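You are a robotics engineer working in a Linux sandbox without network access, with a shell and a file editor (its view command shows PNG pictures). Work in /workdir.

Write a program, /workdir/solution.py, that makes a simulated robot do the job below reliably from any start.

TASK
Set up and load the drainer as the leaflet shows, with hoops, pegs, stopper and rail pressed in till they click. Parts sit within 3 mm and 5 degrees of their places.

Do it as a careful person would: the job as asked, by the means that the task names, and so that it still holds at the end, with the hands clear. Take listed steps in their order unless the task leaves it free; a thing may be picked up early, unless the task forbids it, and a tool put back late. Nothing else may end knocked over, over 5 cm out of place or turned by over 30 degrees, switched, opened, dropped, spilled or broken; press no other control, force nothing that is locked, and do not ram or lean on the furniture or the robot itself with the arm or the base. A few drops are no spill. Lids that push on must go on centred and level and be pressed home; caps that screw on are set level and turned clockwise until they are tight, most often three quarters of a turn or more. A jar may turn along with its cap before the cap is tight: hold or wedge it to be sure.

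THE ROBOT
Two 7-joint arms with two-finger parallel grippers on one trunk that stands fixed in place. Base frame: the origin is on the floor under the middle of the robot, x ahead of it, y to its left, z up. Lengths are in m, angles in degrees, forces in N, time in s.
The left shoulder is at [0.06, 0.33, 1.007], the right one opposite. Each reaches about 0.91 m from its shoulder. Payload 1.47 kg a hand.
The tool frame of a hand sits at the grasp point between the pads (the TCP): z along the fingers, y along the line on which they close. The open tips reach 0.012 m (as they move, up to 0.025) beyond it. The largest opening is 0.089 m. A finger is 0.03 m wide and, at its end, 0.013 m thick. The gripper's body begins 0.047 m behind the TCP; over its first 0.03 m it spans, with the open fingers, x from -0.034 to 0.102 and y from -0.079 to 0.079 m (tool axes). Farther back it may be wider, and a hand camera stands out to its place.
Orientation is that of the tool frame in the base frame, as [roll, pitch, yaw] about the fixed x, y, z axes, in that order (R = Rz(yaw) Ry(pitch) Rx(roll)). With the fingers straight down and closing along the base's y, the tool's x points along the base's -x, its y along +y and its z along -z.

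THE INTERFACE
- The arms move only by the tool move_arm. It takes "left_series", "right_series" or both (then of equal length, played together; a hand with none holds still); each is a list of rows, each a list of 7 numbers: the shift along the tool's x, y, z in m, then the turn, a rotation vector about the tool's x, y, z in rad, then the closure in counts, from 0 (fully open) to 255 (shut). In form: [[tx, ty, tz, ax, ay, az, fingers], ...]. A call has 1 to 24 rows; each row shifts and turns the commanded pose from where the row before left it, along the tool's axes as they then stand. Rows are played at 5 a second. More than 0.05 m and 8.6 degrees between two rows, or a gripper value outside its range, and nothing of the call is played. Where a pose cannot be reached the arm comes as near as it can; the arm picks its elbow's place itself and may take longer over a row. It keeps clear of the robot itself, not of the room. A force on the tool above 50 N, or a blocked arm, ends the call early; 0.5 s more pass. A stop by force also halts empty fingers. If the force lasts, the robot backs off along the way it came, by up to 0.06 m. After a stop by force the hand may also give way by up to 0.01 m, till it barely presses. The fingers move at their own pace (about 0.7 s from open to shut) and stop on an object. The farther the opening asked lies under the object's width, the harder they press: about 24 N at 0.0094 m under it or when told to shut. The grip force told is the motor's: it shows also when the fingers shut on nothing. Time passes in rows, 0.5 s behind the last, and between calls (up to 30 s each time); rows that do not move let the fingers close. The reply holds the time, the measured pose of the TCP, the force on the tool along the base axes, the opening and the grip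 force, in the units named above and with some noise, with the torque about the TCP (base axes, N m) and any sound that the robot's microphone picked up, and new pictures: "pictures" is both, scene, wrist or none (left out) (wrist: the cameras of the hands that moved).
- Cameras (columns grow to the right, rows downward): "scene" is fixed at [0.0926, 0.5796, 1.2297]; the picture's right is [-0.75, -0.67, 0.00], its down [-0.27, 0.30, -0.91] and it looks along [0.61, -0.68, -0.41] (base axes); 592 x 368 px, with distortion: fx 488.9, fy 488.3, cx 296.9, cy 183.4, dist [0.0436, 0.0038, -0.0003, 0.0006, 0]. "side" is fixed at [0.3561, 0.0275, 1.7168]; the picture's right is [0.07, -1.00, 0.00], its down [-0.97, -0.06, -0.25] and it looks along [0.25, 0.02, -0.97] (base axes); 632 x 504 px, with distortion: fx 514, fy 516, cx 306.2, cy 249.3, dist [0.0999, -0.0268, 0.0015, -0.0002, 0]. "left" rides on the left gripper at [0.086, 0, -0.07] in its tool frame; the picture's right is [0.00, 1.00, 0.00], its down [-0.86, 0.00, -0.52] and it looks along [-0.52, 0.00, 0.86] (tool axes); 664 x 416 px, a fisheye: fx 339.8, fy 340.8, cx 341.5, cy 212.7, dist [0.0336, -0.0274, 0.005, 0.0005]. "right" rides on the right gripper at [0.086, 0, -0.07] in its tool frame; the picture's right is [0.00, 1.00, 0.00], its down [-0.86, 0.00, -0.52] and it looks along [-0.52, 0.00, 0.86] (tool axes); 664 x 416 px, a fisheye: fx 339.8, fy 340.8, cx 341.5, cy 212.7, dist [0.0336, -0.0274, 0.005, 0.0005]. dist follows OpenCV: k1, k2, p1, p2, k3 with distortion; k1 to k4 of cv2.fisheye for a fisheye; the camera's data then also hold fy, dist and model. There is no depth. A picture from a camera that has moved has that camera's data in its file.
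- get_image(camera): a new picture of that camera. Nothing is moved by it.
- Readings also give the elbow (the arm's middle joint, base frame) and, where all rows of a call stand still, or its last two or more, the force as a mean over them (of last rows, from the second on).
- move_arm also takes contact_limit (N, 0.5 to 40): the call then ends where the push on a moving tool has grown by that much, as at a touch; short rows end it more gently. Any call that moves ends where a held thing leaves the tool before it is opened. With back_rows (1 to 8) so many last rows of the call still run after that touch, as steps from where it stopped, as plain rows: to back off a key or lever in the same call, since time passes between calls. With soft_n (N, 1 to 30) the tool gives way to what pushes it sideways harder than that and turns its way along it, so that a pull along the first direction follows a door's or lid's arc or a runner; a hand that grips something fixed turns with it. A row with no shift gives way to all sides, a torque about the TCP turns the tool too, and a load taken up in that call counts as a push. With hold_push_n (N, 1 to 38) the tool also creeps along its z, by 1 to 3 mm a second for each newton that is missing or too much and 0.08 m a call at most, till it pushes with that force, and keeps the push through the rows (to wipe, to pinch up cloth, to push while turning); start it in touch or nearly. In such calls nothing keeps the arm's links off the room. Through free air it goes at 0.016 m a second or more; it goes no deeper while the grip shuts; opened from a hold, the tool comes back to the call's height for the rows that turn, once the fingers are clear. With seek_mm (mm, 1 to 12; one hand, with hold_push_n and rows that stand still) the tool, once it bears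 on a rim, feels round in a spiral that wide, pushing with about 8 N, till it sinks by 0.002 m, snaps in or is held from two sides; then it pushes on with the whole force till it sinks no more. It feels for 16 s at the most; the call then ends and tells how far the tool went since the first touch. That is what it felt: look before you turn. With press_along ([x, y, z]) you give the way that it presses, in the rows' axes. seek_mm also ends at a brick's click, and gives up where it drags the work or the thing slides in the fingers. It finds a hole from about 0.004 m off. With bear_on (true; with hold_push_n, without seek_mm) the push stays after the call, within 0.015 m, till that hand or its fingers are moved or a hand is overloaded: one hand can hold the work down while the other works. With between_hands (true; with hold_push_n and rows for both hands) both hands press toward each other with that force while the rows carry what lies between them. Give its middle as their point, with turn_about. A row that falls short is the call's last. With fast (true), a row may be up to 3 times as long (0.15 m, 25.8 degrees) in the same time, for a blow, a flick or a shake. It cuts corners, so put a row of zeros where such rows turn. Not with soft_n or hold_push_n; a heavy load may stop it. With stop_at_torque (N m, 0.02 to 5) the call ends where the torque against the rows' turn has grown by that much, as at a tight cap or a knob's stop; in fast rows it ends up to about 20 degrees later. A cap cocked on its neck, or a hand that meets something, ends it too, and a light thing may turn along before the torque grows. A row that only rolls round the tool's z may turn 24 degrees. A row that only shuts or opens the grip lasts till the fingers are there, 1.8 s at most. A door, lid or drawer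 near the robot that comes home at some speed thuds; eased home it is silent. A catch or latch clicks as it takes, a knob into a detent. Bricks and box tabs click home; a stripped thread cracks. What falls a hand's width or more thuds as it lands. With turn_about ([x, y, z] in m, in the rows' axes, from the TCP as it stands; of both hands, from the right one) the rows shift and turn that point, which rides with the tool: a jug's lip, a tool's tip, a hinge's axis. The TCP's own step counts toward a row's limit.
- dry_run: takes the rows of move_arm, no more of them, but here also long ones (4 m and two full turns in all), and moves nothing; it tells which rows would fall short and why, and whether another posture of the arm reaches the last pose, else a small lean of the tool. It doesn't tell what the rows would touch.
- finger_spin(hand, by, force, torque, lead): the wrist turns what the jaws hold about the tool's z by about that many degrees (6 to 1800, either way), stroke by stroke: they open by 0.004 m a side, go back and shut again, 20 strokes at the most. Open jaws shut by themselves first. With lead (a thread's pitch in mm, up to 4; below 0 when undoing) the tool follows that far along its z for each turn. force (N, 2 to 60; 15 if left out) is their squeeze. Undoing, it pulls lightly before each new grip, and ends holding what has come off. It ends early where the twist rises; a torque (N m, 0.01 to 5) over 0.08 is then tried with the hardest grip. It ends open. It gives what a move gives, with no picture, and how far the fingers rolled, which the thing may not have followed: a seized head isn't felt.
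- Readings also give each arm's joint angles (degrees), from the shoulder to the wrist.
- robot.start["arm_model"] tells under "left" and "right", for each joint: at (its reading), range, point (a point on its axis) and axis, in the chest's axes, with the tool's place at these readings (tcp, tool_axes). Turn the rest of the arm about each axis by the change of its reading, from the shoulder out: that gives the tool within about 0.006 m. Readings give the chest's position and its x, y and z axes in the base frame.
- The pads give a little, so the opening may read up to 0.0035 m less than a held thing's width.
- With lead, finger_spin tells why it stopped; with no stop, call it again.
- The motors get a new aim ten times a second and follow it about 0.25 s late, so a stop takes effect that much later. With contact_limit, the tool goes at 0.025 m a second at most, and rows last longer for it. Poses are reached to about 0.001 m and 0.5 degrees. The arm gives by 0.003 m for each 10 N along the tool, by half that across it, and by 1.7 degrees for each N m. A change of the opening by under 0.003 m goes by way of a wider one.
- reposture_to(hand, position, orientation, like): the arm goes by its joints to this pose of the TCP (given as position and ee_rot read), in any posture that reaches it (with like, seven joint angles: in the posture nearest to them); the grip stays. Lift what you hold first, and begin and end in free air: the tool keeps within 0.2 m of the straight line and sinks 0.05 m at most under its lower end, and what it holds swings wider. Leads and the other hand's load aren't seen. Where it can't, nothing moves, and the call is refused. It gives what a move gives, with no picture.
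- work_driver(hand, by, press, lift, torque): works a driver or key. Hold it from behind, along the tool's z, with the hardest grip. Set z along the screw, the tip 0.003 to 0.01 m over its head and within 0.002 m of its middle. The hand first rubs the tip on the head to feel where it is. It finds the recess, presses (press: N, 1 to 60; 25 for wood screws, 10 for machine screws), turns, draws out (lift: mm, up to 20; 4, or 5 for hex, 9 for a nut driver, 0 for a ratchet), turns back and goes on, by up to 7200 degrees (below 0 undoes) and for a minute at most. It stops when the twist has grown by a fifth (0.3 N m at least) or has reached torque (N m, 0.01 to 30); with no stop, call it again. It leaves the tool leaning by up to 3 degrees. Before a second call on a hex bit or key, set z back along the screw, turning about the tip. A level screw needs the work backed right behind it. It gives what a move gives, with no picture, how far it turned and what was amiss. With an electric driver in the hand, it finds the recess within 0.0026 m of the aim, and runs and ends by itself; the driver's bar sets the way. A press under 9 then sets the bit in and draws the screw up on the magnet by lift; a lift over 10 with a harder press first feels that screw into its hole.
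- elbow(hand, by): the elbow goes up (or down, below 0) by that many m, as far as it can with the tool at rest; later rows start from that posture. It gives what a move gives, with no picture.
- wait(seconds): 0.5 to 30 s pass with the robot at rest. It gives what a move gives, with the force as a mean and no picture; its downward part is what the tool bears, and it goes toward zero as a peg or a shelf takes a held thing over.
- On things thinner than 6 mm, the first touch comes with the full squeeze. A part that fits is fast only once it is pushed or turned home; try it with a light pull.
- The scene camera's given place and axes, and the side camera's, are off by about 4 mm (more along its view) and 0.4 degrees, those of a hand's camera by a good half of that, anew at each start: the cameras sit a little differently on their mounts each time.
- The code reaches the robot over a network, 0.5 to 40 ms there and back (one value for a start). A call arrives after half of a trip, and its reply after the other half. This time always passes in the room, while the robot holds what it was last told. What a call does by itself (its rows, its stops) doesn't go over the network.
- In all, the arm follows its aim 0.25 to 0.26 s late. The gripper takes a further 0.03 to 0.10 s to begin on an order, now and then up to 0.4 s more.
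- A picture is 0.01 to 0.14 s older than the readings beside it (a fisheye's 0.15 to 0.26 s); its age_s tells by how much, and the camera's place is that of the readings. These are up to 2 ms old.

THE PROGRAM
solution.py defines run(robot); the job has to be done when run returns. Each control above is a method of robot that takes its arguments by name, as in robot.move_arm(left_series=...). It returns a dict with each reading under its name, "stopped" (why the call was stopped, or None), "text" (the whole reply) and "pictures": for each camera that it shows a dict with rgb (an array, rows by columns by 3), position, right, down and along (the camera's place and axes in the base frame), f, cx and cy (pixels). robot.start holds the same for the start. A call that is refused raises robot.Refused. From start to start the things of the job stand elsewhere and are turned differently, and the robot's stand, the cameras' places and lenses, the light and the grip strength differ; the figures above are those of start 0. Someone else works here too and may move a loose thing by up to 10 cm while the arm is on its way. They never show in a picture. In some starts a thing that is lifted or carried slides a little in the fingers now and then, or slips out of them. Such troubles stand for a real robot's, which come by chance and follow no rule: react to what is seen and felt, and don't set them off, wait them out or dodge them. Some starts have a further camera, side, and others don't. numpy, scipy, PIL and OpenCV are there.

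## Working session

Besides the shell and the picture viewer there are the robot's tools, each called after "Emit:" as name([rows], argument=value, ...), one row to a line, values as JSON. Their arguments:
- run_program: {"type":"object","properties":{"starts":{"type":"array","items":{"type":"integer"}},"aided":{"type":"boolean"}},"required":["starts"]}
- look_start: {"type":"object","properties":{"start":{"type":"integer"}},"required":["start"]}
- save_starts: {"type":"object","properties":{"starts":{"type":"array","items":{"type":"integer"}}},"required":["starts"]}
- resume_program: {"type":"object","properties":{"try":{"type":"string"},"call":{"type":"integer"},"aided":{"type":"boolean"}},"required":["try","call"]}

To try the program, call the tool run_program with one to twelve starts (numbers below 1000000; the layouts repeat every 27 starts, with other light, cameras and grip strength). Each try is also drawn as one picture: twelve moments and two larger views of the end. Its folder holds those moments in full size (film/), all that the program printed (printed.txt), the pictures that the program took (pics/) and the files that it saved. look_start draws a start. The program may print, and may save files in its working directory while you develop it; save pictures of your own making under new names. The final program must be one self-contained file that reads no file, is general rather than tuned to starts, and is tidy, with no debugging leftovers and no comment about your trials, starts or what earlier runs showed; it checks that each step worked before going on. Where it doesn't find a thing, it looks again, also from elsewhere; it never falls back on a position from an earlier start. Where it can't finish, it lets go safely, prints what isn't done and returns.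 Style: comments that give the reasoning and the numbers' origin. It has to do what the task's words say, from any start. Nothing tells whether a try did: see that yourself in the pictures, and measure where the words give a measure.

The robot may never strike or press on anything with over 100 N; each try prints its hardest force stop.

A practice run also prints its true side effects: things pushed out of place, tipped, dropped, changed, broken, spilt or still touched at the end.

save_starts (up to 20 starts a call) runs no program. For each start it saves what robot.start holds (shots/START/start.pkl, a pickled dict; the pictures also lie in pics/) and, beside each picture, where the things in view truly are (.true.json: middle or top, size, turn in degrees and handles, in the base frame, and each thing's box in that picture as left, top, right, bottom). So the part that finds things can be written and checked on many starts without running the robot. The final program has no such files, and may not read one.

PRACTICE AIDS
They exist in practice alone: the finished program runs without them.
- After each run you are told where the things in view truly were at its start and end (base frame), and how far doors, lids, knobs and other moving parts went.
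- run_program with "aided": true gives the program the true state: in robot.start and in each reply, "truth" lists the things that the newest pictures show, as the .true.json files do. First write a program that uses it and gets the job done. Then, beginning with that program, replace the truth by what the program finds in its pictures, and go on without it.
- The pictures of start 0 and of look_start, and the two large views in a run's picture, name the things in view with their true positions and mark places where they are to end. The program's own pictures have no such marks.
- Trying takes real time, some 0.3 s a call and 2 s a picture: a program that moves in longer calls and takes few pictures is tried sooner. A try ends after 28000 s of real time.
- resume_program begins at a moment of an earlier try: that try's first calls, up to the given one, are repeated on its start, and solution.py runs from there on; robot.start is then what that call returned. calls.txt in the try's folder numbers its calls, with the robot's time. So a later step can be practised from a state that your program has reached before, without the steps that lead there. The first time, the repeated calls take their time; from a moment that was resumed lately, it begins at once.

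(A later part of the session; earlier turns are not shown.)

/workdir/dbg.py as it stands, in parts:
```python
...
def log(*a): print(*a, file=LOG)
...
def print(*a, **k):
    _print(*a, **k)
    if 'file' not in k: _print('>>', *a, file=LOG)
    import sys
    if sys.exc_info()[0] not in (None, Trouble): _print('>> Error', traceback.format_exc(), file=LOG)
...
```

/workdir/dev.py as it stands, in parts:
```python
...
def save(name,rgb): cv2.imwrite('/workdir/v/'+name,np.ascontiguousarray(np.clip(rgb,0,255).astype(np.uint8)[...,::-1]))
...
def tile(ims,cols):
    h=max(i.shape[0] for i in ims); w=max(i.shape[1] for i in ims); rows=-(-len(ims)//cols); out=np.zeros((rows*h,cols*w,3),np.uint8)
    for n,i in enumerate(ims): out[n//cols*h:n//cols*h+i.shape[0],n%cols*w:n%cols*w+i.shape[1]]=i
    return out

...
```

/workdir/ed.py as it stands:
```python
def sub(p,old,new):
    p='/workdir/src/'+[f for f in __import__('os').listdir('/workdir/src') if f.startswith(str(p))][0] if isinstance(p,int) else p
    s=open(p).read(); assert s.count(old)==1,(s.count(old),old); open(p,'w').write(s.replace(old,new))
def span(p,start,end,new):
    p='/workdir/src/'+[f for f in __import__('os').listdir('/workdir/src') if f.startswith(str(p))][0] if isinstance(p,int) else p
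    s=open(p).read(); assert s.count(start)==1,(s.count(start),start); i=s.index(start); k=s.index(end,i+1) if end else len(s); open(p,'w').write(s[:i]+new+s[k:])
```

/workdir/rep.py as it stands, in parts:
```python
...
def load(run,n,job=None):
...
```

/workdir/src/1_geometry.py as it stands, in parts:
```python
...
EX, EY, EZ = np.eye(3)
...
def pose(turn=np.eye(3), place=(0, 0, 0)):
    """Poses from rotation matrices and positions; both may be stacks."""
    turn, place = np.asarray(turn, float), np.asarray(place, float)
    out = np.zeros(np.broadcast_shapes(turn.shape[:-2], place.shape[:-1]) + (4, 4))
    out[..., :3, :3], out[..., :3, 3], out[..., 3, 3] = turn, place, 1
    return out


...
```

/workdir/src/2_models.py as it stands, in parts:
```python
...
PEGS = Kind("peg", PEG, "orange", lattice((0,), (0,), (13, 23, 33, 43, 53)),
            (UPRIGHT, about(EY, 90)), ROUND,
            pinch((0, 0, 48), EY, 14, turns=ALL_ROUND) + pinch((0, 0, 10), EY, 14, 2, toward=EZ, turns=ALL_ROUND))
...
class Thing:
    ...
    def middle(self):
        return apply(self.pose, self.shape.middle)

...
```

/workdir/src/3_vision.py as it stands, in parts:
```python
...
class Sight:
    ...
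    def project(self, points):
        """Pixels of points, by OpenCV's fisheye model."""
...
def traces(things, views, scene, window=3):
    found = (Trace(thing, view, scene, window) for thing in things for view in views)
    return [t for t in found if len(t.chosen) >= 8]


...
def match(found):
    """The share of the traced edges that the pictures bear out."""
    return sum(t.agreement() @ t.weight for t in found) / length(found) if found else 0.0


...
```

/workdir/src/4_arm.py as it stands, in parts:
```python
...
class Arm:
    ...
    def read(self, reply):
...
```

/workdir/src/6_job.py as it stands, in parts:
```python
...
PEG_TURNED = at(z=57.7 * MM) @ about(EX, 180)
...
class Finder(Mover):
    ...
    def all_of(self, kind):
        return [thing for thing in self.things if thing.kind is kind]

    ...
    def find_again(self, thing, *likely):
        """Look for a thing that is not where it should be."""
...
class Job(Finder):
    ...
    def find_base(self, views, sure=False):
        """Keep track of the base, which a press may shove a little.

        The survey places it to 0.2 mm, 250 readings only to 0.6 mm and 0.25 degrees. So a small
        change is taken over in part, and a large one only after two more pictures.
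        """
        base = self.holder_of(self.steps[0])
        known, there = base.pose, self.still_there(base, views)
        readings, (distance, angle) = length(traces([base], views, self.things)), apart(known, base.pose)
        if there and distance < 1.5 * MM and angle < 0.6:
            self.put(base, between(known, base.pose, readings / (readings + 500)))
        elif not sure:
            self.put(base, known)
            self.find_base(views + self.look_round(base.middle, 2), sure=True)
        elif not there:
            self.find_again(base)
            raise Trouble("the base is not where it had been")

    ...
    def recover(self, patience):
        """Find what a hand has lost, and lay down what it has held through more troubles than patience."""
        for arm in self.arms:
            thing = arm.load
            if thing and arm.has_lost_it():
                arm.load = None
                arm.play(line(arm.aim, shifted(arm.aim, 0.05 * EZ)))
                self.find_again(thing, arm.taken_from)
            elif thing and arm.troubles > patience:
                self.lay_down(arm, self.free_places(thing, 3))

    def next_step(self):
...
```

```bash
cd /workdir; sed -n '/== step/,$p' runs/057_start0/log.txt | grep -E "==|>>|fetch|fit |admit|TOUCH|plan" | cut -c1-170 | head -60; echo; sed -n '/== step 1/,$p' runs/057_start2/log.txt | grep -E "==|>>|fetch|fit |admit|TOUCH|aim|land" | cut -c1-170 | head -30;  echo; sed -n '/== step 1/,$p' runs/057_start9/log.txt | grep -E "==|>>|fetch|fit |admit|TOUCH|aim|land" | cut -c1-170 | head -24
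```

```text
== step 0 peg call 24 t51
   plan peg None cpu 5
   plan peg None cpu 6
   plan peg None cpu 5
   plan peg None cpu 5
   plan divider 5.6 cpu 9
   fetch divider right cost 5.6 w37+7 z[ 0.01  0.01 -1.  ] x[ 0.42 -0.91 -0.01]
      fit divider match 0.93 tint 0.93 n[18] moved [-0.1 -0.8 -0.2] 0.6deg err[-0.4 -1.3  0.9] tilt 86.8/87 cpu 0.1
  #28 t89 r n5 c3.0 p[ 596.4 -155.2  791.6]  F[-1  0  1] w43.5 TOUCH5 
   admit divider [0.78 0.78 0.   0.   0.  ] [ 592.5 -141.2  756. ] err[-0.5 -0.2 -0. ] tilt 86.4/87
>> peg: the hand met something on its way to the divider
== step 0 peg call 38 t114
   plan peg None cpu 4
   plan peg None cpu 4
   plan peg None cpu 4
   plan peg 7.1 cpu 4
   plan peg None cpu 5
   plan peg None cpu 6
   plan peg None cpu 5
   plan peg None cpu 5
   plan peg None cpu 6
   plan peg None cpu 5
   plan divider 5.8 cpu 6
   fetch divider right cost 5.8 w37+7 z[ 0.03  0.   -1.  ] x[ 0.42 -0.91  0.01]
      fit divider match 0.95 tint 0.92 n[18] moved [-0.1 -0.8  0. ] 0.1deg err[-0.6 -1.   0. ] tilt 86.4/87 cpu 0.1
  #43 t157 r n5 c3.0 p[ 590.1 -137.2  791.8]  F[-1  0  2] w43.4 TOUCH5 
   admit divider [0.83 0.82 0.82 0.   0.  ] [ 592.8 -141.6  755.9] err[-0.2 -0.6 -0.1] tilt 86.8/87
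>> peg: the hand met something on its way to the divider
== step 0 peg call 51 t180
   plan peg None cpu 4
   plan peg None cpu 4
   plan peg None cpu 4
   plan peg 7.6 cpu 4
   plan peg None cpu 5
   plan peg None cpu 4
   plan peg None cpu 5
   plan peg None cpu 6
   plan peg None cpu 6
   plan peg None cpu 6
   plan divider None cpu 8
   admit peg [0.72 0.52 0.   0.   0.  ] [561.1 -80.6 780.2] err[ 0.1 -0.6 -0.8] tilt 0.4/0
>> peg: no grip on the peg was within reach
== step 0 peg call 59 t232
   fetch peg right cost 0.4 w14+12 z[ 0.29  0.17 -0.94] x[0.81 0.48 0.34]
      fit peg match 0.91 tint 0.89 n[4] moved [ 0.7  0.3 -0. ] 0.1deg err[ 0.9 -0.2 -0.8] tilt 0.5/0 cpu 0.1
      fit peg match 0.82 tint 0.38 n[3, 5] moved [-0.1 -0.   0.1] 0.1deg err[ 0.9  0.7 -0.3] tilt 0.3/1 cpu 0.3
      fit base match 0.84 tint 0.76 n[69, 186] moved [0.6 0.1 0. ] 0.0deg err[0.9 0.  0.2] tilt 0.0/0 cpu 0.3
  #76 t271 r n19 c2.5 p[732.8 -15.4 820.4]  F[0 1 1] w14.1 TOUCH18 
  #77 t273 r n12 c13 p[733.1 -14.6 819.4]  F[-2  1  1] w14.1 TOUCH6 heard: snap
      fit base match 0.84 tint 0.75 n[69, 197] moved [ 0.4 -0.1  0. ] 0.1deg err[ 0.9 -0.2  0.2] tilt 0.0/0 cpu 0.3
      fit peg match 0.83 tint 0.68 n[5, 4] moved [ 0.2  0.  -0.3] 0.2deg err[ 0.8 -0.1 -0.2] tilt 0.2/0 cpu 0.0
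== review
      fit base match 0.78 tint 0.86 n[225, 212, 151] moved [-0.2 -0.2 -0.2] 0.1deg err[ 0.4 -0.3  0. ] tilt 0.0/0 cpu 1.2
>> The drainer is set up and loaded.

== step 1 hoop call 44 t122
   fetch hoop left cost 0.7 w50+12 z[ 0.01 -0.17 -0.99] x[ 0.   -0.99  0.17]
      fit hoop match 0.89 tint 0.85 n[18] moved [ 0.2 -0.2  0.1] 0.3deg err[0.3 0.1 0.4] tilt 0.3/0 cpu 0.1
      fit hoop match 0.81 tint 0.77 n[24, 17] moved [ 0.  -0.3 -0. ] 0.3deg err[0.4 0.2 0.6] tilt 0.3/0 cpu 0.2
      fit base match 0.55 tint 0.68 n[115, 97] moved [-7.9  3.1  0.1] 6.1deg err[  0.3 -16.7   0.8] tilt 0.0/0 cpu 0.3
      fit base match 0.53 tint 0.73 n[115, 97, 97, 174] moved [-7.7  3.3  0.1] 6.0deg err[  0.5 -16.5   0.9] tilt 0.0/0 cpu 1.1
   aim hoop True [ 0.1  0.6 14.9]
  #69 t180 l n19 c2.5 p[701.9 109.6 851.2]  F[0 0 0] w49.6 TOUCH7 
   land hoop False [ 4.  -1.7 10.5]
>> hoop: the hoop will not go into its place
== step 1 hoop call 72 t199
      fit hoop match 0.87 tint 0.81 n[22, 12] moved [0.  2.4 0.2] 4.4deg err[0.5 0.2 0.3] tilt 4.6/5 cpu 0.2
      fit base match 0.78 tint 0.78 n[101, 140] moved [-0.2 16.3  0.1] 0.0deg err[ 0.3 -0.2  1. ] tilt 0.0/0 cpu 0.3
      fit base match 0.78 tint 0.81 n[101, 140, 127, 176] moved [-0.1 16.3  0.1] 0.0deg err[ 0.4 -0.2  1. ] tilt 0.0/0 cpu 0.9
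   aim hoop True [ 0.1 -0.6 15.4]
  #89 t238 l n19 c2.5 p[700.7 127.7 839.9]  F[ 0 -1  0] w49.6 TOUCH16 
   land hoop True [-0.7 -0.4  0.7]
  #90 t239 l n12 c13 p[701.4 127.3 838.7]  F[0 0 0] w49.6 TOUCH6 heard: snap
      fit base match 0.90 tint 0.85 n[128, 185] moved [ 0.  -0.1  0.2] 0.0deg err[ 0.4 -0.4  1.2] tilt 0.0/0 cpu 0.5
      fit hoop match 0.82 tint 0.80 n[17, 21] moved [ 0.  -0.1 -0.2] 0.6deg err[ 0.4 -0.4  0.9] tilt 0.5/0 cpu 0.1
== review
      fit base match 0.77 tint 0.84 n[185, 145, 174] moved [-0.1  0.1  0.1] 0.1deg err[ 0.2 -0.2  1.2] tilt 0.0/0 cpu 0.8
>> The drainer is set up and loaded.

== step 1 peg call 45 t118
   fetch peg left cost 0.0 w14+12 z[-0.01 -0.   -1.  ] x[ 0.49 -0.87 -0.  ]
      fit peg match 0.95 tint 0.85 n[6] moved [ 0.5  0.1 -0. ] 0.0deg err[ 0.1 -0.3 -0.6] tilt 0.5/0 cpu 0.1
   admit base [0.66 0.66 0.   0.   0.  ] [701.1  -5.1 767.8] err[ 0.1 -0.1  0.8] tilt 0.3/0
>> peg: the base was not where it had been
== step 1 peg call 58 t152
   fetch peg right cost 0.1 w14+12 z[ 0.08  0.15 -0.99] x[0.5  0.85 0.17]
      fit peg match 0.89 tint 0.61 n[5] moved [ 0.1  0.1 -0. ] 0.0deg err[ 0.2 -0.1 -0.6] tilt 0.5/0 cpu 0.1
      fit peg match 0.82 tint 0.60 n[4, 6] moved [-0.  -0.   0.3] 0.3deg err[-0.5 -0.1 -1.3] tilt 0.7/0 cpu 0.2
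      fit base match 0.81 tint 0.65 n[114, 150] moved [ 0.2  0.4 -0.2] 0.1deg err[0.3 0.3 0.6] tilt 0.3/0 cpu 0.2
   aim peg True [-0.2 -0.7 15.1]
  #76 t194 r n19 c2.5 p[664.3 -15.  821. ]  F[0 0 1] w14.0 TOUCH16 
   land peg True [ 0.3 -0.4  0.1]
  #77 t196 r n12 c13 p[664.8 -15.3 819.8]  F[0 0 0] w14.0 TOUCH6 heard: snap
      fit base match 0.81 tint 0.69 n[117, 175] moved [ 0.   0.3 -0.2] 0.0deg err[0.2 0.4 0.5] tilt 0.3/0 cpu 0.4
      fit peg match 0.81 tint 0.54 n[6, 5] moved [-0.3 -0.1 -0.5] 0.1deg err[-0.1  0.1 -0. ] tilt 0.4/0 cpu 0.1
== step 2 stopper call 80 t199
   fetch stopper right cost 0.6 w18+12 z[ 0.01  0.01 -1.  ] x[ 0.87 -0.5   0.  ]
      fit stopper match 0.91 tint 0.37 n[6] moved [ 0.2 -0.  -0. ] 0.0deg err[ 0.3 -0.  -0.4] tilt 0.5/0 cpu 0.1
      fit stopper match 0.70 tint 0.19 n[5, 6] moved [-0.1  0.1 -0.3] 0.3deg err[ 0.3 -0.4 -0.6] tilt 0.4/1 cpu 0.5
      fit base match 0.80 tint 0.65 n[88, 165] moved [ 0.1 -0.7 -0. ] 0.0deg err[ 0.3 -0.6  0.6] tilt 0.3/0 cpu 0.2
   aim stopper True [ 0.2 -0.  10.2]
  #100 t240 r n15 c2.5 p[648.7 -80.  799.1]  F[ 1  0 -1] w17.7 TOUCH12 
   land stopper True [ 0.1 -0.1 -0.4]
```

```bash
cd /workdir && cat > t81.py <<'E'
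from rep import *
ims=[]
for run,n in (('055_start22',169),('055_start22',171),('055_start22',121),('055_start22',181)):
    j,V,tr=load(run,n)
    p=[t for t in j.all_of(PEGS) if t not in j.holders]
    p=min(p,key=lambda t:t.pose[2,2]) if n!=181 else [a.load for a in j.arms if a.load][0]
    for v in V:
        c=np.clip(v.project(p.middle[None])[0].astype(int),60,(604,356))
        ims.append(cv2.resize(v.rgb[c[1]-60:c[1]+60,c[0]-60:c[0]+60],None,fx=3,fy=3,interpolation=cv2.INTER_CUBIC))
save('a.png',tile(ims,3))
E
ls runs/055_start22/look1[2678]*; python3 t81.py
```

```text
runs/055_start22/look121.pkl
runs/055_start22/look124.pkl
runs/055_start22/look169.pkl
runs/055_start22/look171.pkl
runs/055_start22/look181.pkl
```

View /workdir/v/a.png

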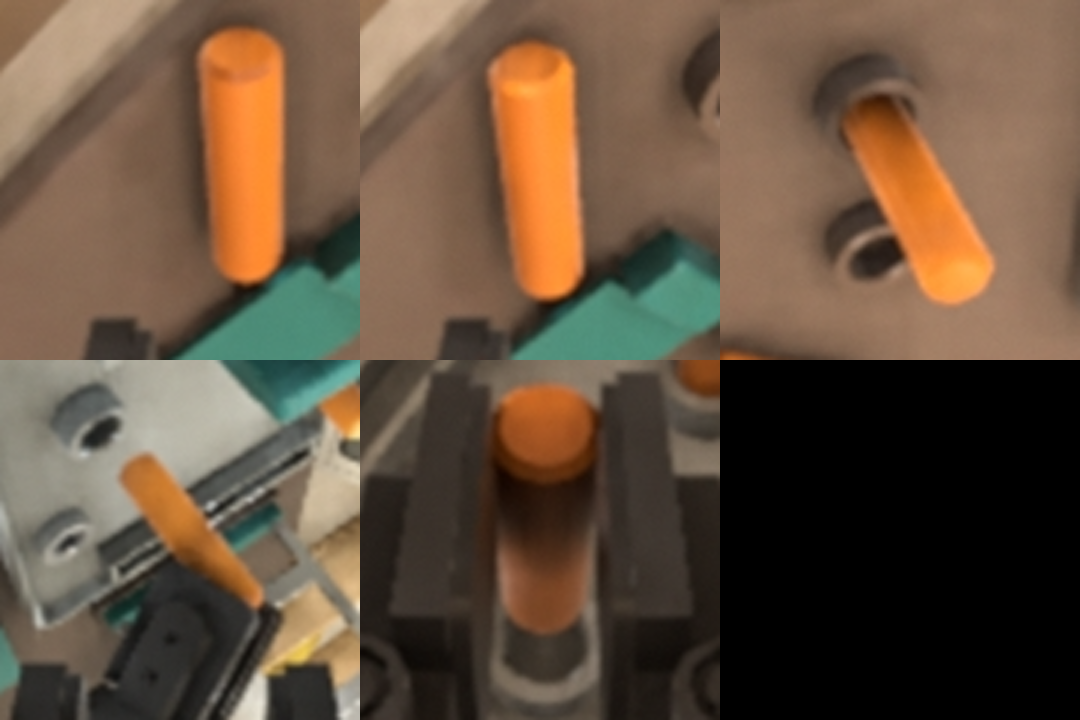

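```bash
cd /workdir && cat > e5.py <<'E'
from ed import *
sub(6, '''                self.find_again(thing, arm.taken_from)
''', '''                self.find_again(thing, arm.taken_from)
                if thing.kind is PEGS and thing.pose[:3, 2] @ (thing.middle - arm.taken_from + 0.03 * EZ) < 0:
                    thing.pose = thing.pose @ PEG_TURNED        # it topples away from where its foot was
''')
sub(6, '''        elif not there:
            self.find_again(base)
''', '''        elif not there or match(traces([base], views, self.things)) < 0.65:     # a slot's pitch off, it gets 0.55
            self.find_again(base)
''')
E
python3 e5.py; cat > t82.py <<'E'
import glob,re,collections,numpy as np
D=collections.defaultdict(list); M=[]
for f in sorted(glob.glob('runs/0[345]*/log.txt')):
    if not 39<=int(f[5:8])<=54: continue
    for l in open(f):
        m=re.match(r'   locate (\w+) (\w+) ([\d.]+) mm ([\d.]+)',l)
        if m and m[1] in('cup','divider','saucer','glass'): D[m[1]].append((float(m[3]),float(m[4])))
        m=re.match(r'      fit base match ([\d.]+)',l)
        if m: M.append(float(m[1]))
for k,v in D.items(): v=np.array(v); print(k,len(v),np.percentile(v[:,0],[50,80,90,95,99,100]).round(1),np.percentile(v[:,1],[50,90,99,100]).round(1))
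print(len(M),np.percentile(M,[0,1,5,50]))
E
python3 t82.py; ls runs/054_start100; python3 - <<'E'
import pickle,glob
f=sorted(glob.glob('/workdir/runs/054_start100/look*.pkl'))[-1]
for t in pickle.load(open(f,'rb'))['truth']: print({k:v for k,v in t.items() if k!='box'})
E
```

```text
cup 164 [1.3 1.6 1.9 2.2 2.8 2.9] [2.2 2.9 3.1 3.2]
divider 73 [0.6 0.8 1.  1.1 1.2 1.3] [0.4 0.7 0.8 0.9]
saucer 131 [ 1.6  2.   2.3  2.5 11.5 11.5] [ 2.3  3.3 12.5 12.8]
glass 124 [0.9 1.4 1.6 1.9 2.6 2.8] [0.2 0.3 0.5 0.6]
1087 [0.65   0.6886 0.71   0.78  ]
calls.txt
film
film.png
log.txt
look002.pkl
look006.pkl
look008.pkl
look012.pkl
look016.pkl
look018.pkl
look022.pkl
look024.pkl
look026.pkl
look034.pkl
look044.pkl
look049.pkl
look059.pkl
look069.pkl
look074.pkl
look083.pkl
look093.pkl
look097.pkl
look105.pkl
look115.pkl
look118.pkl
look126.pkl
look137.pkl
look139.pkl
look149.pkl
look159.pkl
look161.pkl
look170.pkl
look180.pkl
look183.pkl
look194.pkl
look205.pkl
look209.pkl
look218.pkl
look220.pkl
look230.pkl
look232.pkl
look242.pkl
look247.pkl
look248.pkl
look264.pkl
look267.pkl
look277.pkl
look293.pkl
look296.pkl
look305.pkl
look315.pkl
look320.pkl
look329.pkl
look339.pkl
look344.pkl
look346.pkl
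look350.pkl
pics
printed.txt
solution.py
start.pkl
state024.pkl
state044.pkl
state069.pkl
state093.pkl
state115.pkl
state137.pkl
state159.pkl
state180.pkl
state205.pkl
state230.pkl
state264.pkl
state293.pkl
state315.pkl
{'name': 'drainer base', 'centre': [0.701, -0.005, 0.767], 'size': [0.27, 0.15, 0.03], 'yaw': -90.0, 'tilt': 0, 'foot_top_z': [0.752, 0.782]}
{'name': 'hooked cutlery cup', 'centre': [0.717, -0.101, 0.831], 'size': [0.057, 0.074, 0.088], 'yaw': -90.0, 'tilt': 2, 'foot_top_z': [0.786, 0.876]}
{'name': 'cup divider', 'centre': [0.717, -0.096, 0.841], 'size': [0.037, 0.012, 0.099], 'yaw': 91.0, 'tilt': 2, 'foot_top_z': [0.79, 0.891]}
{'name': 'saucer', 'centre': [0.701, 0.092, 0.833], 'size': [0.12, 0.12, 0.014], 'yaw': -12.0, 'tilt': 87, 'foot_top_z': [0.759, 0.907]}
{'name': 'saucer', 'centre': [0.701, 0.062, 0.833], 'size': [0.12, 0.12, 0.014], 'yaw': -10.0, 'tilt': 87, 'foot_top_z': [0.757, 0.909]}
{'name': 'amber tea glass', 'centre': [0.736, -0.013, 0.796], 'size': [0.056, 0.055, 0.072], 'yaw': -120.0, 'tilt': 180, 'foot_top_z': [0.76, 0.832]}
{'name': 'amber tea glass', 'centre': [0.667, -0.013, 0.796], 'size': [0.056, 0.055, 0.072], 'yaw': -117.0, 'tilt': 180, 'foot_top_z': [0.76, 0.832]}
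{'name': 'saucer hoop', 'centre': [0.701, 0.045, 0.799], 'size': [0.012, 0.05, 0.078], 'yaw': -90.0, 'tilt': 0, 'foot_top_z': [0.76, 0.838]}
{'name': 'saucer hoop', 'centre': [0.701, 0.075, 0.799], 'size': [0.012, 0.05, 0.078], 'yaw': -90.0, 'tilt': 0, 'foot_top_z': [0.76, 0.838]}
{'name': 'saucer hoop', 'centre': [0.701, 0.105, 0.799], 'size': [0.012, 0.05, 0.078], 'yaw': -90.0, 'tilt': 0, 'foot_top_z': [0.76, 0.838]}
{'name': 'orange peg', 'centre': [0.666, -0.013, 0.789], 'size': [0.014, 0.014, 0.058], 'yaw': -85.0, 'tilt': 0, 'foot_top_z': [0.76, 0.818]}
{'name': 'orange peg', 'centre': [0.736, -0.013, 0.789], 'size': [0.014, 0.014, 0.058], 'yaw': -60.0, 'tilt': 0, 'foot_top_z': [0.76, 0.818]}
{'name': 'black drain stopper', 'centre': [0.649, -0.08, 0.772], 'size': [0.018, 0.018, 0.024], 'yaw': 122.0, 'tilt': 0, 'foot_top_z': [0.76, 0.784]}
{'name': 'steel rail', 'centre': [0.716, -0.122, 0.82], 'size': [0.012, 0.1, 0.12], 'yaw': -90.0, 'tilt': 0, 'foot_top_z': [0.76, 0.88]}
{'name': 'brown parts board', 'centre': [0.656, -0.005, 0.778], 'size': [0.66, 0.28, 0.077], 'yaw': -90.0, 'tilt': 0, 'foot_top_z': [0.74, 0.817]}
{'name': 'drainer leaflet', 'centre': [0.899, -0.005, 0.873], 'size': [0.42, 0.193, 0.265], 'yaw': -90.0, 'tilt': 0, 'foot_top_z': [0.74, 1.005]}
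```

```bash
cd /workdir && cat > t83.py <<'E'
import glob,re,sys,collections
tot=collections.Counter()
for f in sorted(glob.glob('runs/*/log.txt')):
    if not (f[5:8]>='039' and f[5:8] not in('055','056','057')): continue
    L=open(f).read().splitlines(); step=None
    for i,l in enumerate(L):
        if l.startswith('== step'):
            step=l.split()[3]; phase='fetch'; aim=sink=''; fetch=''
        if l.startswith('   fetch'): fetch=l.split()[2]+' '+l.split()[5]
        if l.startswith('   watch'): phase='aim'
        if l.startswith('   aim'): phase='stroke'; tot[step]+=1; aim=l.split('True')[-1]
        if l.startswith(('   sink','   land')): phase='after'; sink=l[l.index('['):]
        if 'heard' in l and 'pop' in l and step in('cup','divider'):
            nxt=[x for x in L[i:i+5] if x.startswith('   sink')]
            print(f[5:-8],step,phase,fetch,aim,sink or (nxt and nxt[0][nxt[0].index('['):]),re.sub(r'p\[.*?\]','',l[12:]).replace('heard: pop',''))
print(tot)
E
python3 t83.py | cut -c1-200
```

```text
039_start56 cup after right w57+12  [-0.1  0.7 16.1] [0.1 0.5 0.7] r n2   e[0.1 0.  0. ] F[0 0 0] w63.8  
040_start1 divider aim   [] r n1 c3.0  e[-0.7  0.2  0.1] F[0 0 0] w28.1  
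040_start7 divider aim right w27+12  [] r n1 c3.0  e[ 0.1 -0.2 -0.2] F[ 0  2 -1] w28.3  
041_start58 divider stroke right w27+12  [ 0.8  0.6 85.5] [ 0.8  0.4 74.2] r n1 c2   F[ 0 -1  1] w28.0 TOUCH1 
041_start58 cup stroke right w57+12  [ 0.2 -0.3 16.1] [-1.   0.3  0.1] r n1 c3  e[ 0.6  1.3 -0.7] F[ 0  0 -1] w57.4  
041_start58 divider stroke right w27+12  [ 1.2  0.1 85.9] [ 0.8  0.9 65.2]  r n1 c2  e[ 0.8 -0.3 -0.4] F[0 0 0] w28.2  
041_start67 divider after right w27+12  [ 0.5  0.1 84.9] [ 0.7 -1.  66.6] r n2   e[-1.1 -0.7 -0.1] F[0 0 0] w34.6  
041_start69 cup after right w57+12  [ 0.3  0.1 16.7] [ 0.  -0.3  0.3] r n2   e[-0.1  0.2  0.5] F[0 0 0] w64.4  
041_start69 divider stroke right w37+12  [-0.2 -0.1 85.4] [ 0.4  0.6 75.7] r n1 c2   F[ 0  0 -1] w37.0 TOUCH1 
041_start69 divider stroke right w27+12  [-0.1  0.2 85. ] [ 0.1  1.3 75. ] r n1 c2   F[-1  0  0] w28.3 TOUCH1 
044_start3 cup aim right w3+12  []  n1 c3.0  e[ 0.8 -0.9 -0.2] a[ 0.   0.2 -0. ] F[ 0  0 -1] w2.8  
044_start3 cup stroke left w74+12  [-0.5 -0.8 15.7] [-1.2  0.4  1.8] l n1 c3  e[0.5 1.3 0.6] a[-0.2 -0.1 -0.3] F[ 0  0 -1] w74.2  
046_start69 divider stroke right w27+12  [ 0.1 -0.6 85. ] [-0.8 -0.6 75.5] r n1 c2   F[0 0 0] w28.1 TOUCH1 
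046_start69 divider stroke left w27+12  [ 0.4 -0.3 85.9] [ 1.7 -0.8 84.3] l n1 c2   F[-1  0  1] w28.1 TOUCH1 
051_start86 divider after right w27+12  [-0.1  0.3 86.5] [-0.6  0.7 66.8] r n2   e[0.2 0.8 1. ] a[ 0.  -0.2 -0. ] F[ 0 -1  0] w34.5  
051_start95 divider after left w27+12  [ 0.   0.  86.4] [-0.1  0.9 65.8] l n2   e[0.6 0.2 0.1] a[ 0.1 -0.2 -0.2] F[0 0 0] w34.7  
053_start86 cup after right w57+12  [-0.4 -0.8 15.4] [-0.3 -0.4  0.4] r n2   e[ 0.1  0.8 -0.8] a[ 0.  0. -0.] F[ 0  0 -1] w64.3  
053_start86 divider after right w27+12  [ 0.3 -0.2 85.6] [ 0.5  0.9 64.9] r n2   e[ 0.7  0.1 -1.4] a[-0.2 -0.2 -0.3] F[ 1 -1  0] w34.8  
053_start98 cup after right w57+12  [ 0.2  0.5 16.3] [-0.1 -0.6  0.9] r n2   e[-0.5  0.1  0.6] a[0.1 0.1 0.1] F[0 0 0] w64.4  
053_start99 cup after right w57+12  [ 0.5  0.2 16. ] [0.3 0.4 0.4] r n2   e[ 0.1  0.2 -0.2] a[-0.3 -0.2 -0.3] F[0 0 0] w63.8  
054_start101 divider stroke right w27+12  [ 0.7 -0.5 85.7] [-0.6 -0.3 66.1] r n1 c2  e[-0.4  1.1 -0.3] a[-0.1 -0.2  0.1] F[-1  0  0] w28.3  
054_start106 cup after right w3+12  [ 0.4 -0.3 15.9] [-0.4 -1.1  0.6] r n2   e[ 0.5 -0.3 -0.3] a[0.2 0.3 0.1] F[0 0 0] w10.0  
Counter({'hoop': 123, 'peg': 89, 'saucer': 70, 'glass': 62, 'divider': 46, 'rail': 45, 'cup': 41, 'stopper': 34})
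```

```bash
cd /workdir && cat src/1_geometry.py
```

```text
"""Set up and load the dish drainer as its leaflet shows.

The program carries a solid model of every part. The hand cameras find the
parts by matching the models' edges, a planner picks a hand and a grip that
are in reach and free of collisions at both ends of each transfer, and every
part is measured again in the hand, over its place, before it is set down.

Lengths are in metres unless they are written with MM or stand in a model,
and poses are 4 x 4 matrices in the robot's base frame.
"""
import collections
import functools
import itertools
import re

import cv2
import numpy as np
from scipy.spatial.transform import Rotation

MM = 0.001
EX, EY, EZ = np.eye(3)


# ---------------------------------------------------------------- poses

def unit(v):
    v = np.asarray(v, float)
    return v / np.maximum(np.linalg.norm(v, axis=-1, keepdims=True), 1e-12)


def pose(turn=np.eye(3), place=(0, 0, 0)):
    """Poses from rotation matrices and positions; both may be stacks."""
    turn, place = np.asarray(turn, float), np.asarray(place, float)
    out = np.zeros(np.broadcast_shapes(turn.shape[:-2], place.shape[:-1]) + (4, 4))
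    out[..., :3, :3], out[..., :3, 3], out[..., 3, 3] = turn, place, 1
    return out


def at(x=0.0, y=0.0, z=0.0):
    return pose(place=(x, y, z))


def spin(vector):
    """Rotation matrices from rotation vectors."""
    vector = np.asarray(vector, float)
    flat = Rotation.from_rotvec(vector.reshape(-1, 3)).as_matrix()
    return flat.reshape(vector.shape + (3,))


def spin_of(turn):
    """Rotation vectors from rotation matrices or poses."""
    flat = Rotation.from_matrix(turn[..., :3, :3].reshape(-1, 3, 3)).as_rotvec()
    return flat.reshape(turn.shape[:-2] + (3,))


def about(axis, degrees):
    return pose(spin(np.radians(degrees) * np.asarray(axis, float)))


def inverse(T):
    back = np.swapaxes(T[..., :3, :3], -1, -2)
    out = T.copy()
    out[..., :3, :3], out[..., :3, 3:] = back, -back @ T[..., :3, 3:]
    return out


def apply(T, points):
    """The points moved by a pose; a stack of poses gives a set of points for each."""
    if T.ndim > 2:
        return np.atleast_2d(points) @ np.swapaxes(T[..., :3, :3], -1, -2) + T[..., None, :3, 3]
    return points @ T[:3, :3].T + T[:3, 3]


def shifted(T, by):
    """The pose moved by a vector given in the base frame."""
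    return pose(T[..., :3, :3], T[..., :3, 3] + by)


def angle_between(a, b):
    return np.degrees(np.arccos(np.clip(np.sum(unit(a) * unit(b), -1), -1, 1)))


def swing(a, b):
    """The smallest rotation, as a vector, that takes direction a to b."""
    return unit(np.cross(a, b)) * np.radians(angle_between(a, b))[..., None]


def apart(a, b):
    """The distance between two poses, and the angle between them in degrees."""
    return (np.linalg.norm(a[..., :3, 3] - b[..., :3, 3], axis=-1),
            np.degrees(np.linalg.norm(spin_of(inverse(a) @ b), axis=-1)))


def between(start, goal, shares):
    """The poses at the given shares of the straight way from start to goal."""
    shares = np.asarray(shares)[..., None]
    return pose(spin(shares * spin_of(goal @ inverse(start))) @ start[:3, :3],
                start[:3, 3] + shares * (goal - start)[:3, 3])


def line(start, goal, step=0.04, turn=8.0):
    """Poses on the straight way after start, at most a step and a turn (degrees) apart."""
    distance, angle = apart(start, goal)
    count = int(max(distance / step, angle / turn)) + 1
    return between(start, goal, np.arange(1, count + 1) / count)


# ---------------------------------------------------------------- shapes
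# A solid is convex and is given by two rings of corners, in mm, that run
# anticlockwise seen from above: the lower ring and the upper one.

def ring(outline, z):
    return np.column_stack([outline, np.full(len(outline), float(z))])


def rectangle(half_x, half_y, x=0, y=0, corner=0):
    signs = np.array([(1, 1), (-1, 1), (-1, -1), (1, -1)])
    middles = signs * (half_x - corner, half_y - corner) + (x, y)
    if not corner:
        return middles.astype(float)
    angles = np.radians(90 * np.arange(4)[:, None] + (0, 22.5, 45, 67.5, 90))
    arcs = corner * np.stack([np.cos(angles), np.sin(angles)], -1)
    return (middles[:, None] + arcs).reshape(-1, 2)


def circle(radius, x=0, y=0, sides=24):
    angles = np.arange(sides) * 2 * np.pi / sides
    return np.column_stack([x + radius * np.cos(angles), y + radius * np.sin(angles)])


def prism(outline, z0, z1):
    return ring(outline, z0), ring(outline, z1)


def box(x0, x1, y0, y1, z0, z1):
    return prism(rectangle(abs(x1 - x0) / 2, abs(y1 - y0) / 2,
                           (x0 + x1) / 2, (y0 + y1) / 2), z0, z1)


def cone(r0, r1, z0, z1, sides=24):
    return ring(circle(r0, sides=sides), z0), ring(circle(r1, sides=sides), z1)


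def wall(outer, inner, z0, z1):
    """The wall between two outlines, as one solid for each side."""
    return [prism(np.array([outer[i - 1], outer[i], inner[i], inner[i - 1]]), z0, z1)
            for i in range(len(outer))]


def inside(points, low, high):
    within = (points > low) & (points < high)
    return within[..., 0] & within[..., 1] & within[..., 2]


class Shape:
    """A union of convex solids, with sample points along its edges.

    marks are closed lines on faces that look up (the mouth of a socket, a
    painted line): they show as edges but need no solid of their own.
    bevel gives, for a place (x, y, z) on an edge, the radius to which it is rounded.
    """

    def __init__(self, solids, marks=(), spacing=3.0, bevel=lambda x, y, z: 0 * z):
        self.corners = np.vstack([r for solid in solids for r in solid]) * MM
        self.low, self.high = self.corners.min(0), self.corners.max(0)
        self.middle, self.radius = (self.low + self.high) / 2, np.linalg.norm(self.high - self.low) / 2
        normals, offsets, lines = [], [], []
        for lower, upper in solids:
            sides = unit(np.cross(np.roll(lower, -1, 0) - lower, upper - lower))
            normals.append(np.vstack([sides, -EZ, EZ]))
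            offsets.append(np.r_[np.sum(sides * lower, 1), -lower[0, 2], upper[0, 2]] * MM)
            caps = np.tile(EZ, (len(sides), 1))
            lines += [(lower, np.roll(lower, -1, 0), sides, -caps),
                      (upper, np.roll(upper, -1, 0), sides, caps),
                      (lower, upper, np.roll(sides, 1, 0), sides)]
        self.normals, self.offsets = np.vstack(normals), np.concatenate(offsets)
        self.firsts = np.cumsum([0] + [len(n) for n in normals[:-1]])
        self.spacing = spacing * MM
        if spacing:
            self.sample_edges(lines, marks, spacing)
            self.bevels = bevel(*self.points.T / MM) * ~self.smooth * MM

    def sample_edges(self, lines, marks, spacing):
        """Keep, for each sample, its direction and the two faces that meet there."""
        solid_count = sum(len(line[0]) for line in lines)
        for mark in marks:
            up = np.tile(EZ, (len(mark), 1))
            lines = lines + [(mark, np.roll(mark, -1, 0), up, up)]
        start, end, first, second = (np.vstack(column) for column in zip(*lines))
        length = np.linalg.norm(end - start, axis=1)
        reached = np.cumsum(length)
        stations = np.arange(spacing / 2, reached[-1], spacing)
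        i = np.searchsorted(reached, stations)
        along = unit(end - start)[i]
        points = (end[i] - along * (reached[i] - stations)[:, None]) * MM
        first, second, marked = first[i], second[i], i >= solid_count
        smooth = (angle_between(first, second) < 31) & ~marked
        # Probe the three quarters round an edge that its own solid leaves
        # free. With one or all three filled, two solids merely join there.
        filled = sum((self.distance(points + 0.2 * MM * side) < 0).astype(int)
                     for side in (first - second, second - first, first + second))
        buried = self.distance(points + 0.2 * MM * (first + second)) < 0
        keep = np.where(smooth | marked, ~buried, filled == 0)
        self.points, self.along, self.smooth = points[keep], along[keep], smooth[keep]
        self.first, self.second = first[keep], second[keep]

    def distance(self, points):
        """Signed distance, a little short beyond edges and corners."""
        heights = self.normals @ points.T - self.offsets[:, None]
        return functools.reduce(np.minimum, (faces.max(0) for faces in np.split(heights, self.firsts[1:])))

    def nearest(self, points, far):
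        """For each set of points, the least distance from the shape, up to `far`."""
        close = inside(points, self.low - far, self.high + far)
        distances = np.full(close.shape, far)
        if close.any():
            distances[close] = self.distance(points[close])
        return distances.min(-1, initial=far)

    def hides(self, points, eye):
        """Which points the shape hides from the eye (both in its own frame)."""
        rays = eye - points
        share = np.clip(np.sum((self.middle - points) * rays, 1) / np.sum(rays * rays, 1), 0, 1)
        near = np.linalg.norm(points + share[:, None] * rays - self.middle, axis=1) < self.radius
        hidden = np.zeros(len(points), bool)
        if near.any():
            here = points[near] @ self.normals.T - self.offsets
            there = self.normals @ eye - self.offsets
            with np.errstate(divide="ignore", invalid="ignore"):
                crossing = here / (here - there)
            enters = np.where(here > 0, np.where(there > 0, 2, crossing), 0)
            leaves = np.where(there > 0, crossing, 1)
            crossed = (np.maximum.reduceat(enters, self.firsts, axis=1)
                       < np.minimum.reduceat(leaves, self.firsts, axis=1))
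            outside = np.maximum.reduceat(there, self.firsts) > 0   # not the camera's own case
            hidden[near] = crossed[:, outside].any(1)
        return hidden

    def facing(self, eye):
        """Edge samples that face the eye: sharp creases, and the outline of what is round."""
        rays = eye - self.points
        first, second = np.sum(rays * self.first, 1) > 0, np.sum(rays * self.second, 1) > 0
        return np.flatnonzero(np.where(self.smooth | (self.bevels > 0), first != second, first | second))

    def apparent(self, chosen, eye):
        """Where the samples show: a rounded edge does so where the ray grazes it."""
        points, outward = self.points[chosen], self.first[chosen] + self.second[chosen]
        grazed = unit(np.cross(self.along[chosen], eye - points))
        grazed *= np.sign(np.sum(grazed * outward, 1, keepdims=True))
        return points + self.bevels[chosen, None] * (grazed - outward)

    def skin(self, chosen):
        """The samples lifted just off the surface, so that they do not hide themselves."""
        return self.points[chosen] + 0.3 * MM * (self.first[chosen] + self.second[chosen])
```

```bash
cd /workdir && cat src/3_vision.py; awk 'length>120{print FILENAME":"FNR": "length}' src/*.py
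```

```text
# ---------------------------------------------------------------- pictures

def edge_field(image):
    """Edge contrast times (cos, sin) of twice the gradient's angle, from all three colours."""
    gx, gy = (cv2.Scharr(image, cv2.CV_32F, *d, scale=1 / 32) for d in ((1, 0), (0, 1)))
    total = np.ones((1, 3), np.float32)
    field = np.dstack([cv2.transform(gx * gx - gy * gy, total), cv2.transform(2 * gx * gy, total)])
    size = np.sqrt(cv2.magnitude(field[..., 0], field[..., 1])) + 1e-3
    # Contrast is taken relative to the local brightness, so shade counts like sun.
    level = cv2.GaussianBlur(cv2.transform(image, total / 3), (0, 0), 3) + 25
    return field / (size * level)[..., None]


def sample(image, pixels):
    pixels = pixels.astype(np.float32)
    return cv2.remap(image, pixels[..., 0], pixels[..., 1], cv2.INTER_LINEAR)


class Sight:
    """What the camera of an arm sees with the tool at a pose; hands are (shape, pose)."""

    def __init__(self, arm, tool, hands):
        self.arm, self.tool, self.hands = arm, tool, hands

    @property
    def camera(self):
        return self.tool @ self.arm.mount

    def project(self, points):
        """Pixels of points, by OpenCV's fisheye model."""
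        lens, local = self.arm.lens, apply(inverse(self.camera), points)
        aside = np.hypot(local[..., 0], local[..., 1]) + 1e-9
        angle = np.arctan2(aside, local[..., 2])
        bent = angle * np.polyval([*lens["dist"][::-1], 1], angle ** 2)
        scale = (bent / aside)[..., None] * (lens["f"], lens["fy"])
        return local[..., :2] * scale + (lens["cx"], lens["cy"])

    def shows(self, points, blockers=()):
        """Which points lie in the picture and behind neither a hand nor a blocker."""
        camera, pixels = self.camera, self.project(points)
        height, width = self.arm.lens["rgb"].shape[:2]
        seen = np.all((pixels > 6) & (pixels < (width - 6, height - 6)), -1)
        seen &= angle_between(points - camera[:3, 3], camera[:3, 2]) < 58   # the corners are black
        for shape, place in [*self.hands, *blockers]:
            back = inverse(place)
            seen[seen] = ~shape.hides(apply(back, points[seen]), apply(back, camera[:3, 3]))
        return seen


class View(Sight):
    """A picture that the camera of an arm has taken where it is now."""

    def __init__(self, rgb, arm, hands):
        super().__init__(arm, arm.pose, hands)
        self.image = cv2.GaussianBlur(rgb.astype(np.float32), (0, 0), 0.6)
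        self.edges = edge_field(self.image)

    def tints(self):
        """How well each pixel fits each of the colours (0 to 255)."""
        red, green, blue = cv2.split(np.log(self.image + 4))
        measures = np.dstack([red - green, blue - green, green - np.median(green)])
        return np.dstack([255 * np.exp(-0.5 * np.sum(((measures - middle) / spread) ** 2, -1))
                          for middle, spread in np.float32(list(COLOURS.values()))]).astype(np.uint8)


class Trace:
    """The edges of one thing in one view, and the picture's edges near each of them."""

    PEAKS = 5

    def __init__(self, thing, view, scene, window):
        shape, place, camera = thing.shape, thing.pose, view.camera
        eye = apply(inverse(place), camera[:3, 3])
        chosen = shape.facing(eye)
        blockers = [(t.shape, t.pose) for t in scene if t is not thing] + [(shape, place)]
        chosen = chosen[view.shows(apply(place, shape.skin(chosen)), blockers)]
        self.thing, self.view, self.chosen = thing, view, chosen
        self.points = apply(place, shape.apparent(chosen, eye))
        self.pixels = view.project(self.points)
        if not len(chosen):
            return
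        slopes = np.stack([view.project(self.points + 1e-4 * e) - self.pixels
                           for e in np.eye(3)], -1) / 1e-4
        tangent = np.einsum("nij,nj->ni", slopes, shape.along[chosen] @ place[:3, :3].T)
        self.normal = unit(tangent[:, ::-1] * (1, -1))
        slope = np.einsum("ni,nij->nj", self.normal, slopes)
        # From close by, the faults of the models would show: there a "pixel" is taken to be 0.75 mm.
        self.zoom = np.maximum(np.linalg.norm(slope, axis=1) * 0.75 * MM, 1)[:, None]
        self.slope = slope / self.zoom
        # Errors along an edge go together, so 20 pixels of it count as one reading.
        self.weight = np.linalg.norm(tangent, axis=1) / self.zoom[:, 0] * shape.spacing / 20
        self.find_peaks(window)

    def find_peaks(self, window):
        steps = np.arange(-window, window + 0.1, 0.5)
        nx, ny = self.normal.T
        field = sample(self.view.edges, self.pixels[:, None] + steps[:, None] * (self.zoom * self.normal)[:, None])
        line = field[..., 0] * (nx * nx - ny * ny)[:, None] + field[..., 1] * (2 * nx * ny)[:, None]
        before, here, after = line[:, :-4], line[:, 2:-2], line[:, 4:]
        is_peak = (here > line[:, 1:-3]) & (here >= line[:, 3:-1])
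        # Grain gives contrasts of up to 0.012; from 0.04 on an edge is beyond doubt.
        strength = np.where(is_peak, np.clip((here - 0.012) / 0.03, 0, 1), 0)
        vertex = 0.5 * (before - after) / np.minimum(before - 2 * here + after, -1e-6)
        best = np.argsort(-strength * here, axis=1)[:, :self.PEAKS]
        self.offsets = np.take_along_axis(steps[2:-2] + np.clip(vertex, -0.5, 0.5), best, 1)
        self.strength = np.take_along_axis(strength, best, 1)

    def slopes_for(self, centre, axes):
        """Pixels across each edge for a shift along, and a turn about, the given axes."""
        return np.hstack([self.slope @ axes, np.cross(self.points - centre, self.slope) @ axes])

    def agreement(self):
        """For each edge sample, how well an edge of the picture lies on it (0 to 1)."""
        return (self.strength * np.exp(-0.5 * (self.offsets / 1.2) ** 2)).max(1)


def traces(things, views, scene, window=3):
    found = (Trace(thing, view, scene, window) for thing in things for view in views)
    return [t for t in found if len(t.chosen) >= 8]


def doubt(shift, turn, axes=np.eye(3), lever=np.zeros(3)):
    """How far a pose may be off: mm along, and degrees about, each of three axes.

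    lever leads from the point about which the thing turns to its middle.
    """
    spread = np.zeros((6, 6))
    spread[:3, :3] = axes * np.asarray(shift) * MM
    spread[3:, 3:] = axes * np.radians(turn)
    spread[:3, 3:] = np.cross(spread[3:, 3:].T, lever).T
    return spread


def settle_edges(slopes, found, start, blur, tries):
    """The most likely unknowns (in units of their doubt), by annealed soft matching.

    Each edge sample is drawn to the picture's edges near it. The pull reaches
    `blur` pixels at first and narrows, so that close parallel edges sort
    themselves out. Several starting guesses are run and the best one is kept.
    """
    offsets, strength, weight = (np.concatenate([getattr(t, k) for t in found])
                                 for k in ("offsets", "strength", "weight"))
    guesses = start + np.random.default_rng(0).normal(size=(tries, len(start))) * 0.8
    guesses[0] = start
    for width in np.geomspace(blur, 0.7, 14):
        misses = offsets - ((guesses - start) @ slopes.T)[..., None]
        pulls = strength * np.exp(-0.5 * (misses / width) ** 2)
        support = pulls.sum(-1) + 0.08
        score = np.log(support) @ weight - 0.5 * np.sum(guesses ** 2, 1)
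        trust = weight / support / width ** 2
        stiffness = slopes.T * (trust * pulls.sum(-1))[:, None] @ slopes + np.eye(len(start))
        force = (trust * (pulls * misses).sum(-1)) @ slopes - guesses
        guesses = guesses + np.linalg.solve(stiffness, force[..., None])[..., 0]
    return guesses[np.argmax(score)]


def fit(doubts, views, scene, window=10, arms=()):
    """Move the things (doubts: thing -> doubt) so that their edges match the views.

    With arms, the mounts of their cameras are fitted as well. The robot's data
    have them about 3 mm and 0.25 degrees off.
    """
    owners = [*doubts, *arms]
    spreads = {**doubts, **{arm: doubt(3.5, 0.3) for arm in arms}}
    first = {**{t: t.pose for t in doubts}, **{arm: arm.mount for arm in arms}}
    slots = {owner: slice(6 * i, 6 * i + 6) for i, owner in enumerate(owners)}
    unknowns = np.zeros(6 * len(owners))
    for reach, tries in ((window, 1 if arms else 12), (max(window / 2, 4), 1), (4, 1)):
        found = traces(doubts, views, scene, reach)
        if not found:
            return []
        rows = []
        for t in found:
            row = np.zeros((len(t.points), len(unknowns)))
            row[:, slots[t.thing]] = t.slopes_for(t.thing.middle, np.eye(3)) @ spreads[t.thing]
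            if t.view.arm in arms:
                camera = t.view.camera
                row[:, slots[t.view.arm]] = (-t.slopes_for(camera[:3, 3], camera[:3, :3])
                                             @ spreads[t.view.arm])
            rows.append(row)
        unknowns = settle_edges(np.vstack(rows), found, unknowns, reach / 3, tries)
        for owner in owners:
            shift, turn = np.split(spreads[owner] @ unknowns[slots[owner]], 2)
            if owner in doubts:
                middle = apply(first[owner], owner.shape.middle)
                owner.pose = pose(spin(turn), middle + shift) @ at(*-middle) @ first[owner]
            else:
                owner.mount = first[owner] @ pose(spin(turn), shift)
    return traces(doubts, views, scene)


def length(found):
    """How much edge is traced, in readings."""
    return sum(t.weight.sum() for t in found)


def match(found):
    """The share of the traced edges that the pictures bear out."""
    return sum(t.agreement() @ t.weight for t in found) / length(found) if found else 0.0


def tint(thing, views, scene):
    """How well the thing's core shows its colour where nothing else hides it."""
    core, values = apply(thing.pose, thing.kind.core), []
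    blockers = [(t.shape, t.pose) for t in scene if t is not thing]
    for view in views:
        seen = view.shows(core + 0.5 * MM * EZ, blockers)
        if seen.any():
            values.append(sample(view.tints[..., thing.kind.colour], view.project(core[seen])[None])[0])
    return np.concatenate(values).mean() / 255 if values else 0.0


class Search:
    """Looks for things by stacking the views, as seen from above, level by level.

    An edge or a colour that really lies at a level falls on the same spot in
    all views; anything higher or lower is smeared out.
    """

    BINS = 8

    def __init__(self, views, low, high, cell):
        self.views, self.cell, self.low = views, cell, np.array(low[:2])
        self.size = 8 * np.ceil((np.array(high[:2]) - self.low) / cell / 8).astype(int)
        self.levels = {}

    def level(self, index):
        """Evidence for edges in each of the directions, then for each colour."""
        if index not in self.levels:
            # Projecting every eighth point is enough: the lens bends smoothly.
            xs, ys = (low + self.cell * (np.arange(-8, n + 8, 8) + 3.5) for low, n in zip(self.low, self.size))
            points = lattice(xs, ys, (index * 2 * self.cell,))
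            edges = tints = count = 0
            for view in self.views:
                coarse = np.column_stack([view.project(points), view.shows(points)])
                fine = cv2.resize(np.float32(coarse).reshape(len(xs), len(ys), 3), None, fx=8, fy=8)[8:-8, 8:-8]
                seen = np.float32(fine[..., 2:] > 0.75)
                field = edge_field(sample(view.image, fine))
                edges = edges + seen * field / (cv2.magnitude(field[..., 0], field[..., 1])[..., None] + 0.04)
                tints, count = tints + seen * sample(view.tints, fine), count + seen
            edges, tints = edges / np.maximum(count, 1.5), tints / np.maximum(count, 1.5) / 255
            angles = 2 * np.pi * np.arange(self.BINS) / self.BINS
            maps = [cv2.dilate(edges @ np.float32([np.cos(a), np.sin(a)]), np.ones((3, 3))) for a in angles]
            self.levels[index] = np.stack(maps + list(np.moveaxis(tints, -1, 0))).astype(np.float16)
        return self.levels[index]

    def template(self, kind, stance):
        """The level edges that show from above, and their directions."""
        shape, eye = kind.shape, apply(inverse(stance), np.array([0.01, 0.02, 2.0]))
        chosen = shape.facing(eye)
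        chosen = chosen[~shape.hides(shape.skin(chosen), eye)]
        along = shape.along[chosen] @ stance[:3, :3].T
        level = np.flatnonzero(np.abs(along[:, 2]) < 0.6)
        level = level[np.random.default_rng(0).permutation(len(level))[:90]]
        return apply(stance, shape.points[chosen[level]]), along[level]

    def gather(self, points, channels, cache):
        """The mean evidence under the points, for every place of their origin."""
        total = np.zeros(self.size, np.float32)
        steps = np.round(points / (self.cell, self.cell, 2 * self.cell)).astype(int)
        for (i, j, k), channel in zip(steps, channels):
            if (k, channel) not in cache:
                cache[k, channel] = self.level(k)[channel].astype(np.float32)
            source = cache[k, channel][max(i, 0):max(self.size[0] + i, 0), max(j, 0):max(self.size[1] + j, 0)]
            total[max(-i, 0):, max(-j, 0):][:source.shape[0], :source.shape[1]] += source
        return total / len(points)

    def score(self, kind, option, points, along, core, cache):
        """Edges times colour. A little of each is granted, so that neither rules a place out alone."""
        dx, dy, _ = (along @ option[:3, :3].T).T
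        bins = np.round(-np.arctan2(dy, dx) / np.pi * self.BINS).astype(int) % self.BINS
        return ((self.gather(apply(option, points), bins, cache) + 0.05)
                * (self.gather(apply(option, core), [self.BINS + kind.colour] * len(core), cache) + 0.1))

    def guesses(self, kind, stances, heights):
        """Poses of a kind, resting in one of the stances at one of the heights; the likeliest first."""
        found = []
        for stance in stances:
            points, along = self.template(kind, stance)
            core, cache, plumb = apply(stance, kind.core), {}, abs(stance[2, 2]) > 0.99
            span = 360 / len(kind.twins) if plumb else 360
            turns = int(np.radians(span) * np.hypot(*points.T[:2]).max() / (2.5 * self.cell)) + 1
            turns = 1 if kind.round and plumb else turns
            for z in heights:
                options = [at(z=z) @ about(EZ, yaw) for yaw in np.arange(turns) * span / turns]
                scores = np.array([self.score(kind, option, points, along, core, cache) for option in options])
                best, which = scores.max(0), scores.argmax(0)
                peaks = np.argwhere(best == cv2.dilate(best, np.ones((9, 9))))
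                for cell in sorted(map(tuple, peaks), key=lambda cell: -best[cell])[:10]:
                    found.append((best[cell], at(*self.low + self.cell * np.array(cell)) @ options[which[cell]] @ stance))
        return [place for _, place in sorted(found, key=lambda entry: -entry[0])]
src/2_models.py:180: 121
src/2_models.py:182: 124
src/2_models.py:193: 122
src/3_vision.py:293: 122
src/4_arm.py:140: 122
src/4_arm.py:202: 121
src/5_moves.py:81: 123
src/5_moves.py:138: 129
src/5_moves.py:262: 126
src/5_moves.py:272: 125
src/5_moves.py:286: 121
src/5_moves.py:298: 124
src/5_moves.py:314: 128
src/5_moves.py:361: 122
src/6_job.py:97: 123
src/6_job.py:117: 129
src/6_job.py:136: 123
src/6_job.py:288: 121
src/6_job.py:345: 133
src/6_job.py:347: 121
src/6_job.py:386: 132
src/6_job.py:468: 124
src/6_job.py:472: 123
src/6_job.py:537: 129
src/6_job.py:615: 122
src/6_job.py:631: 123
```

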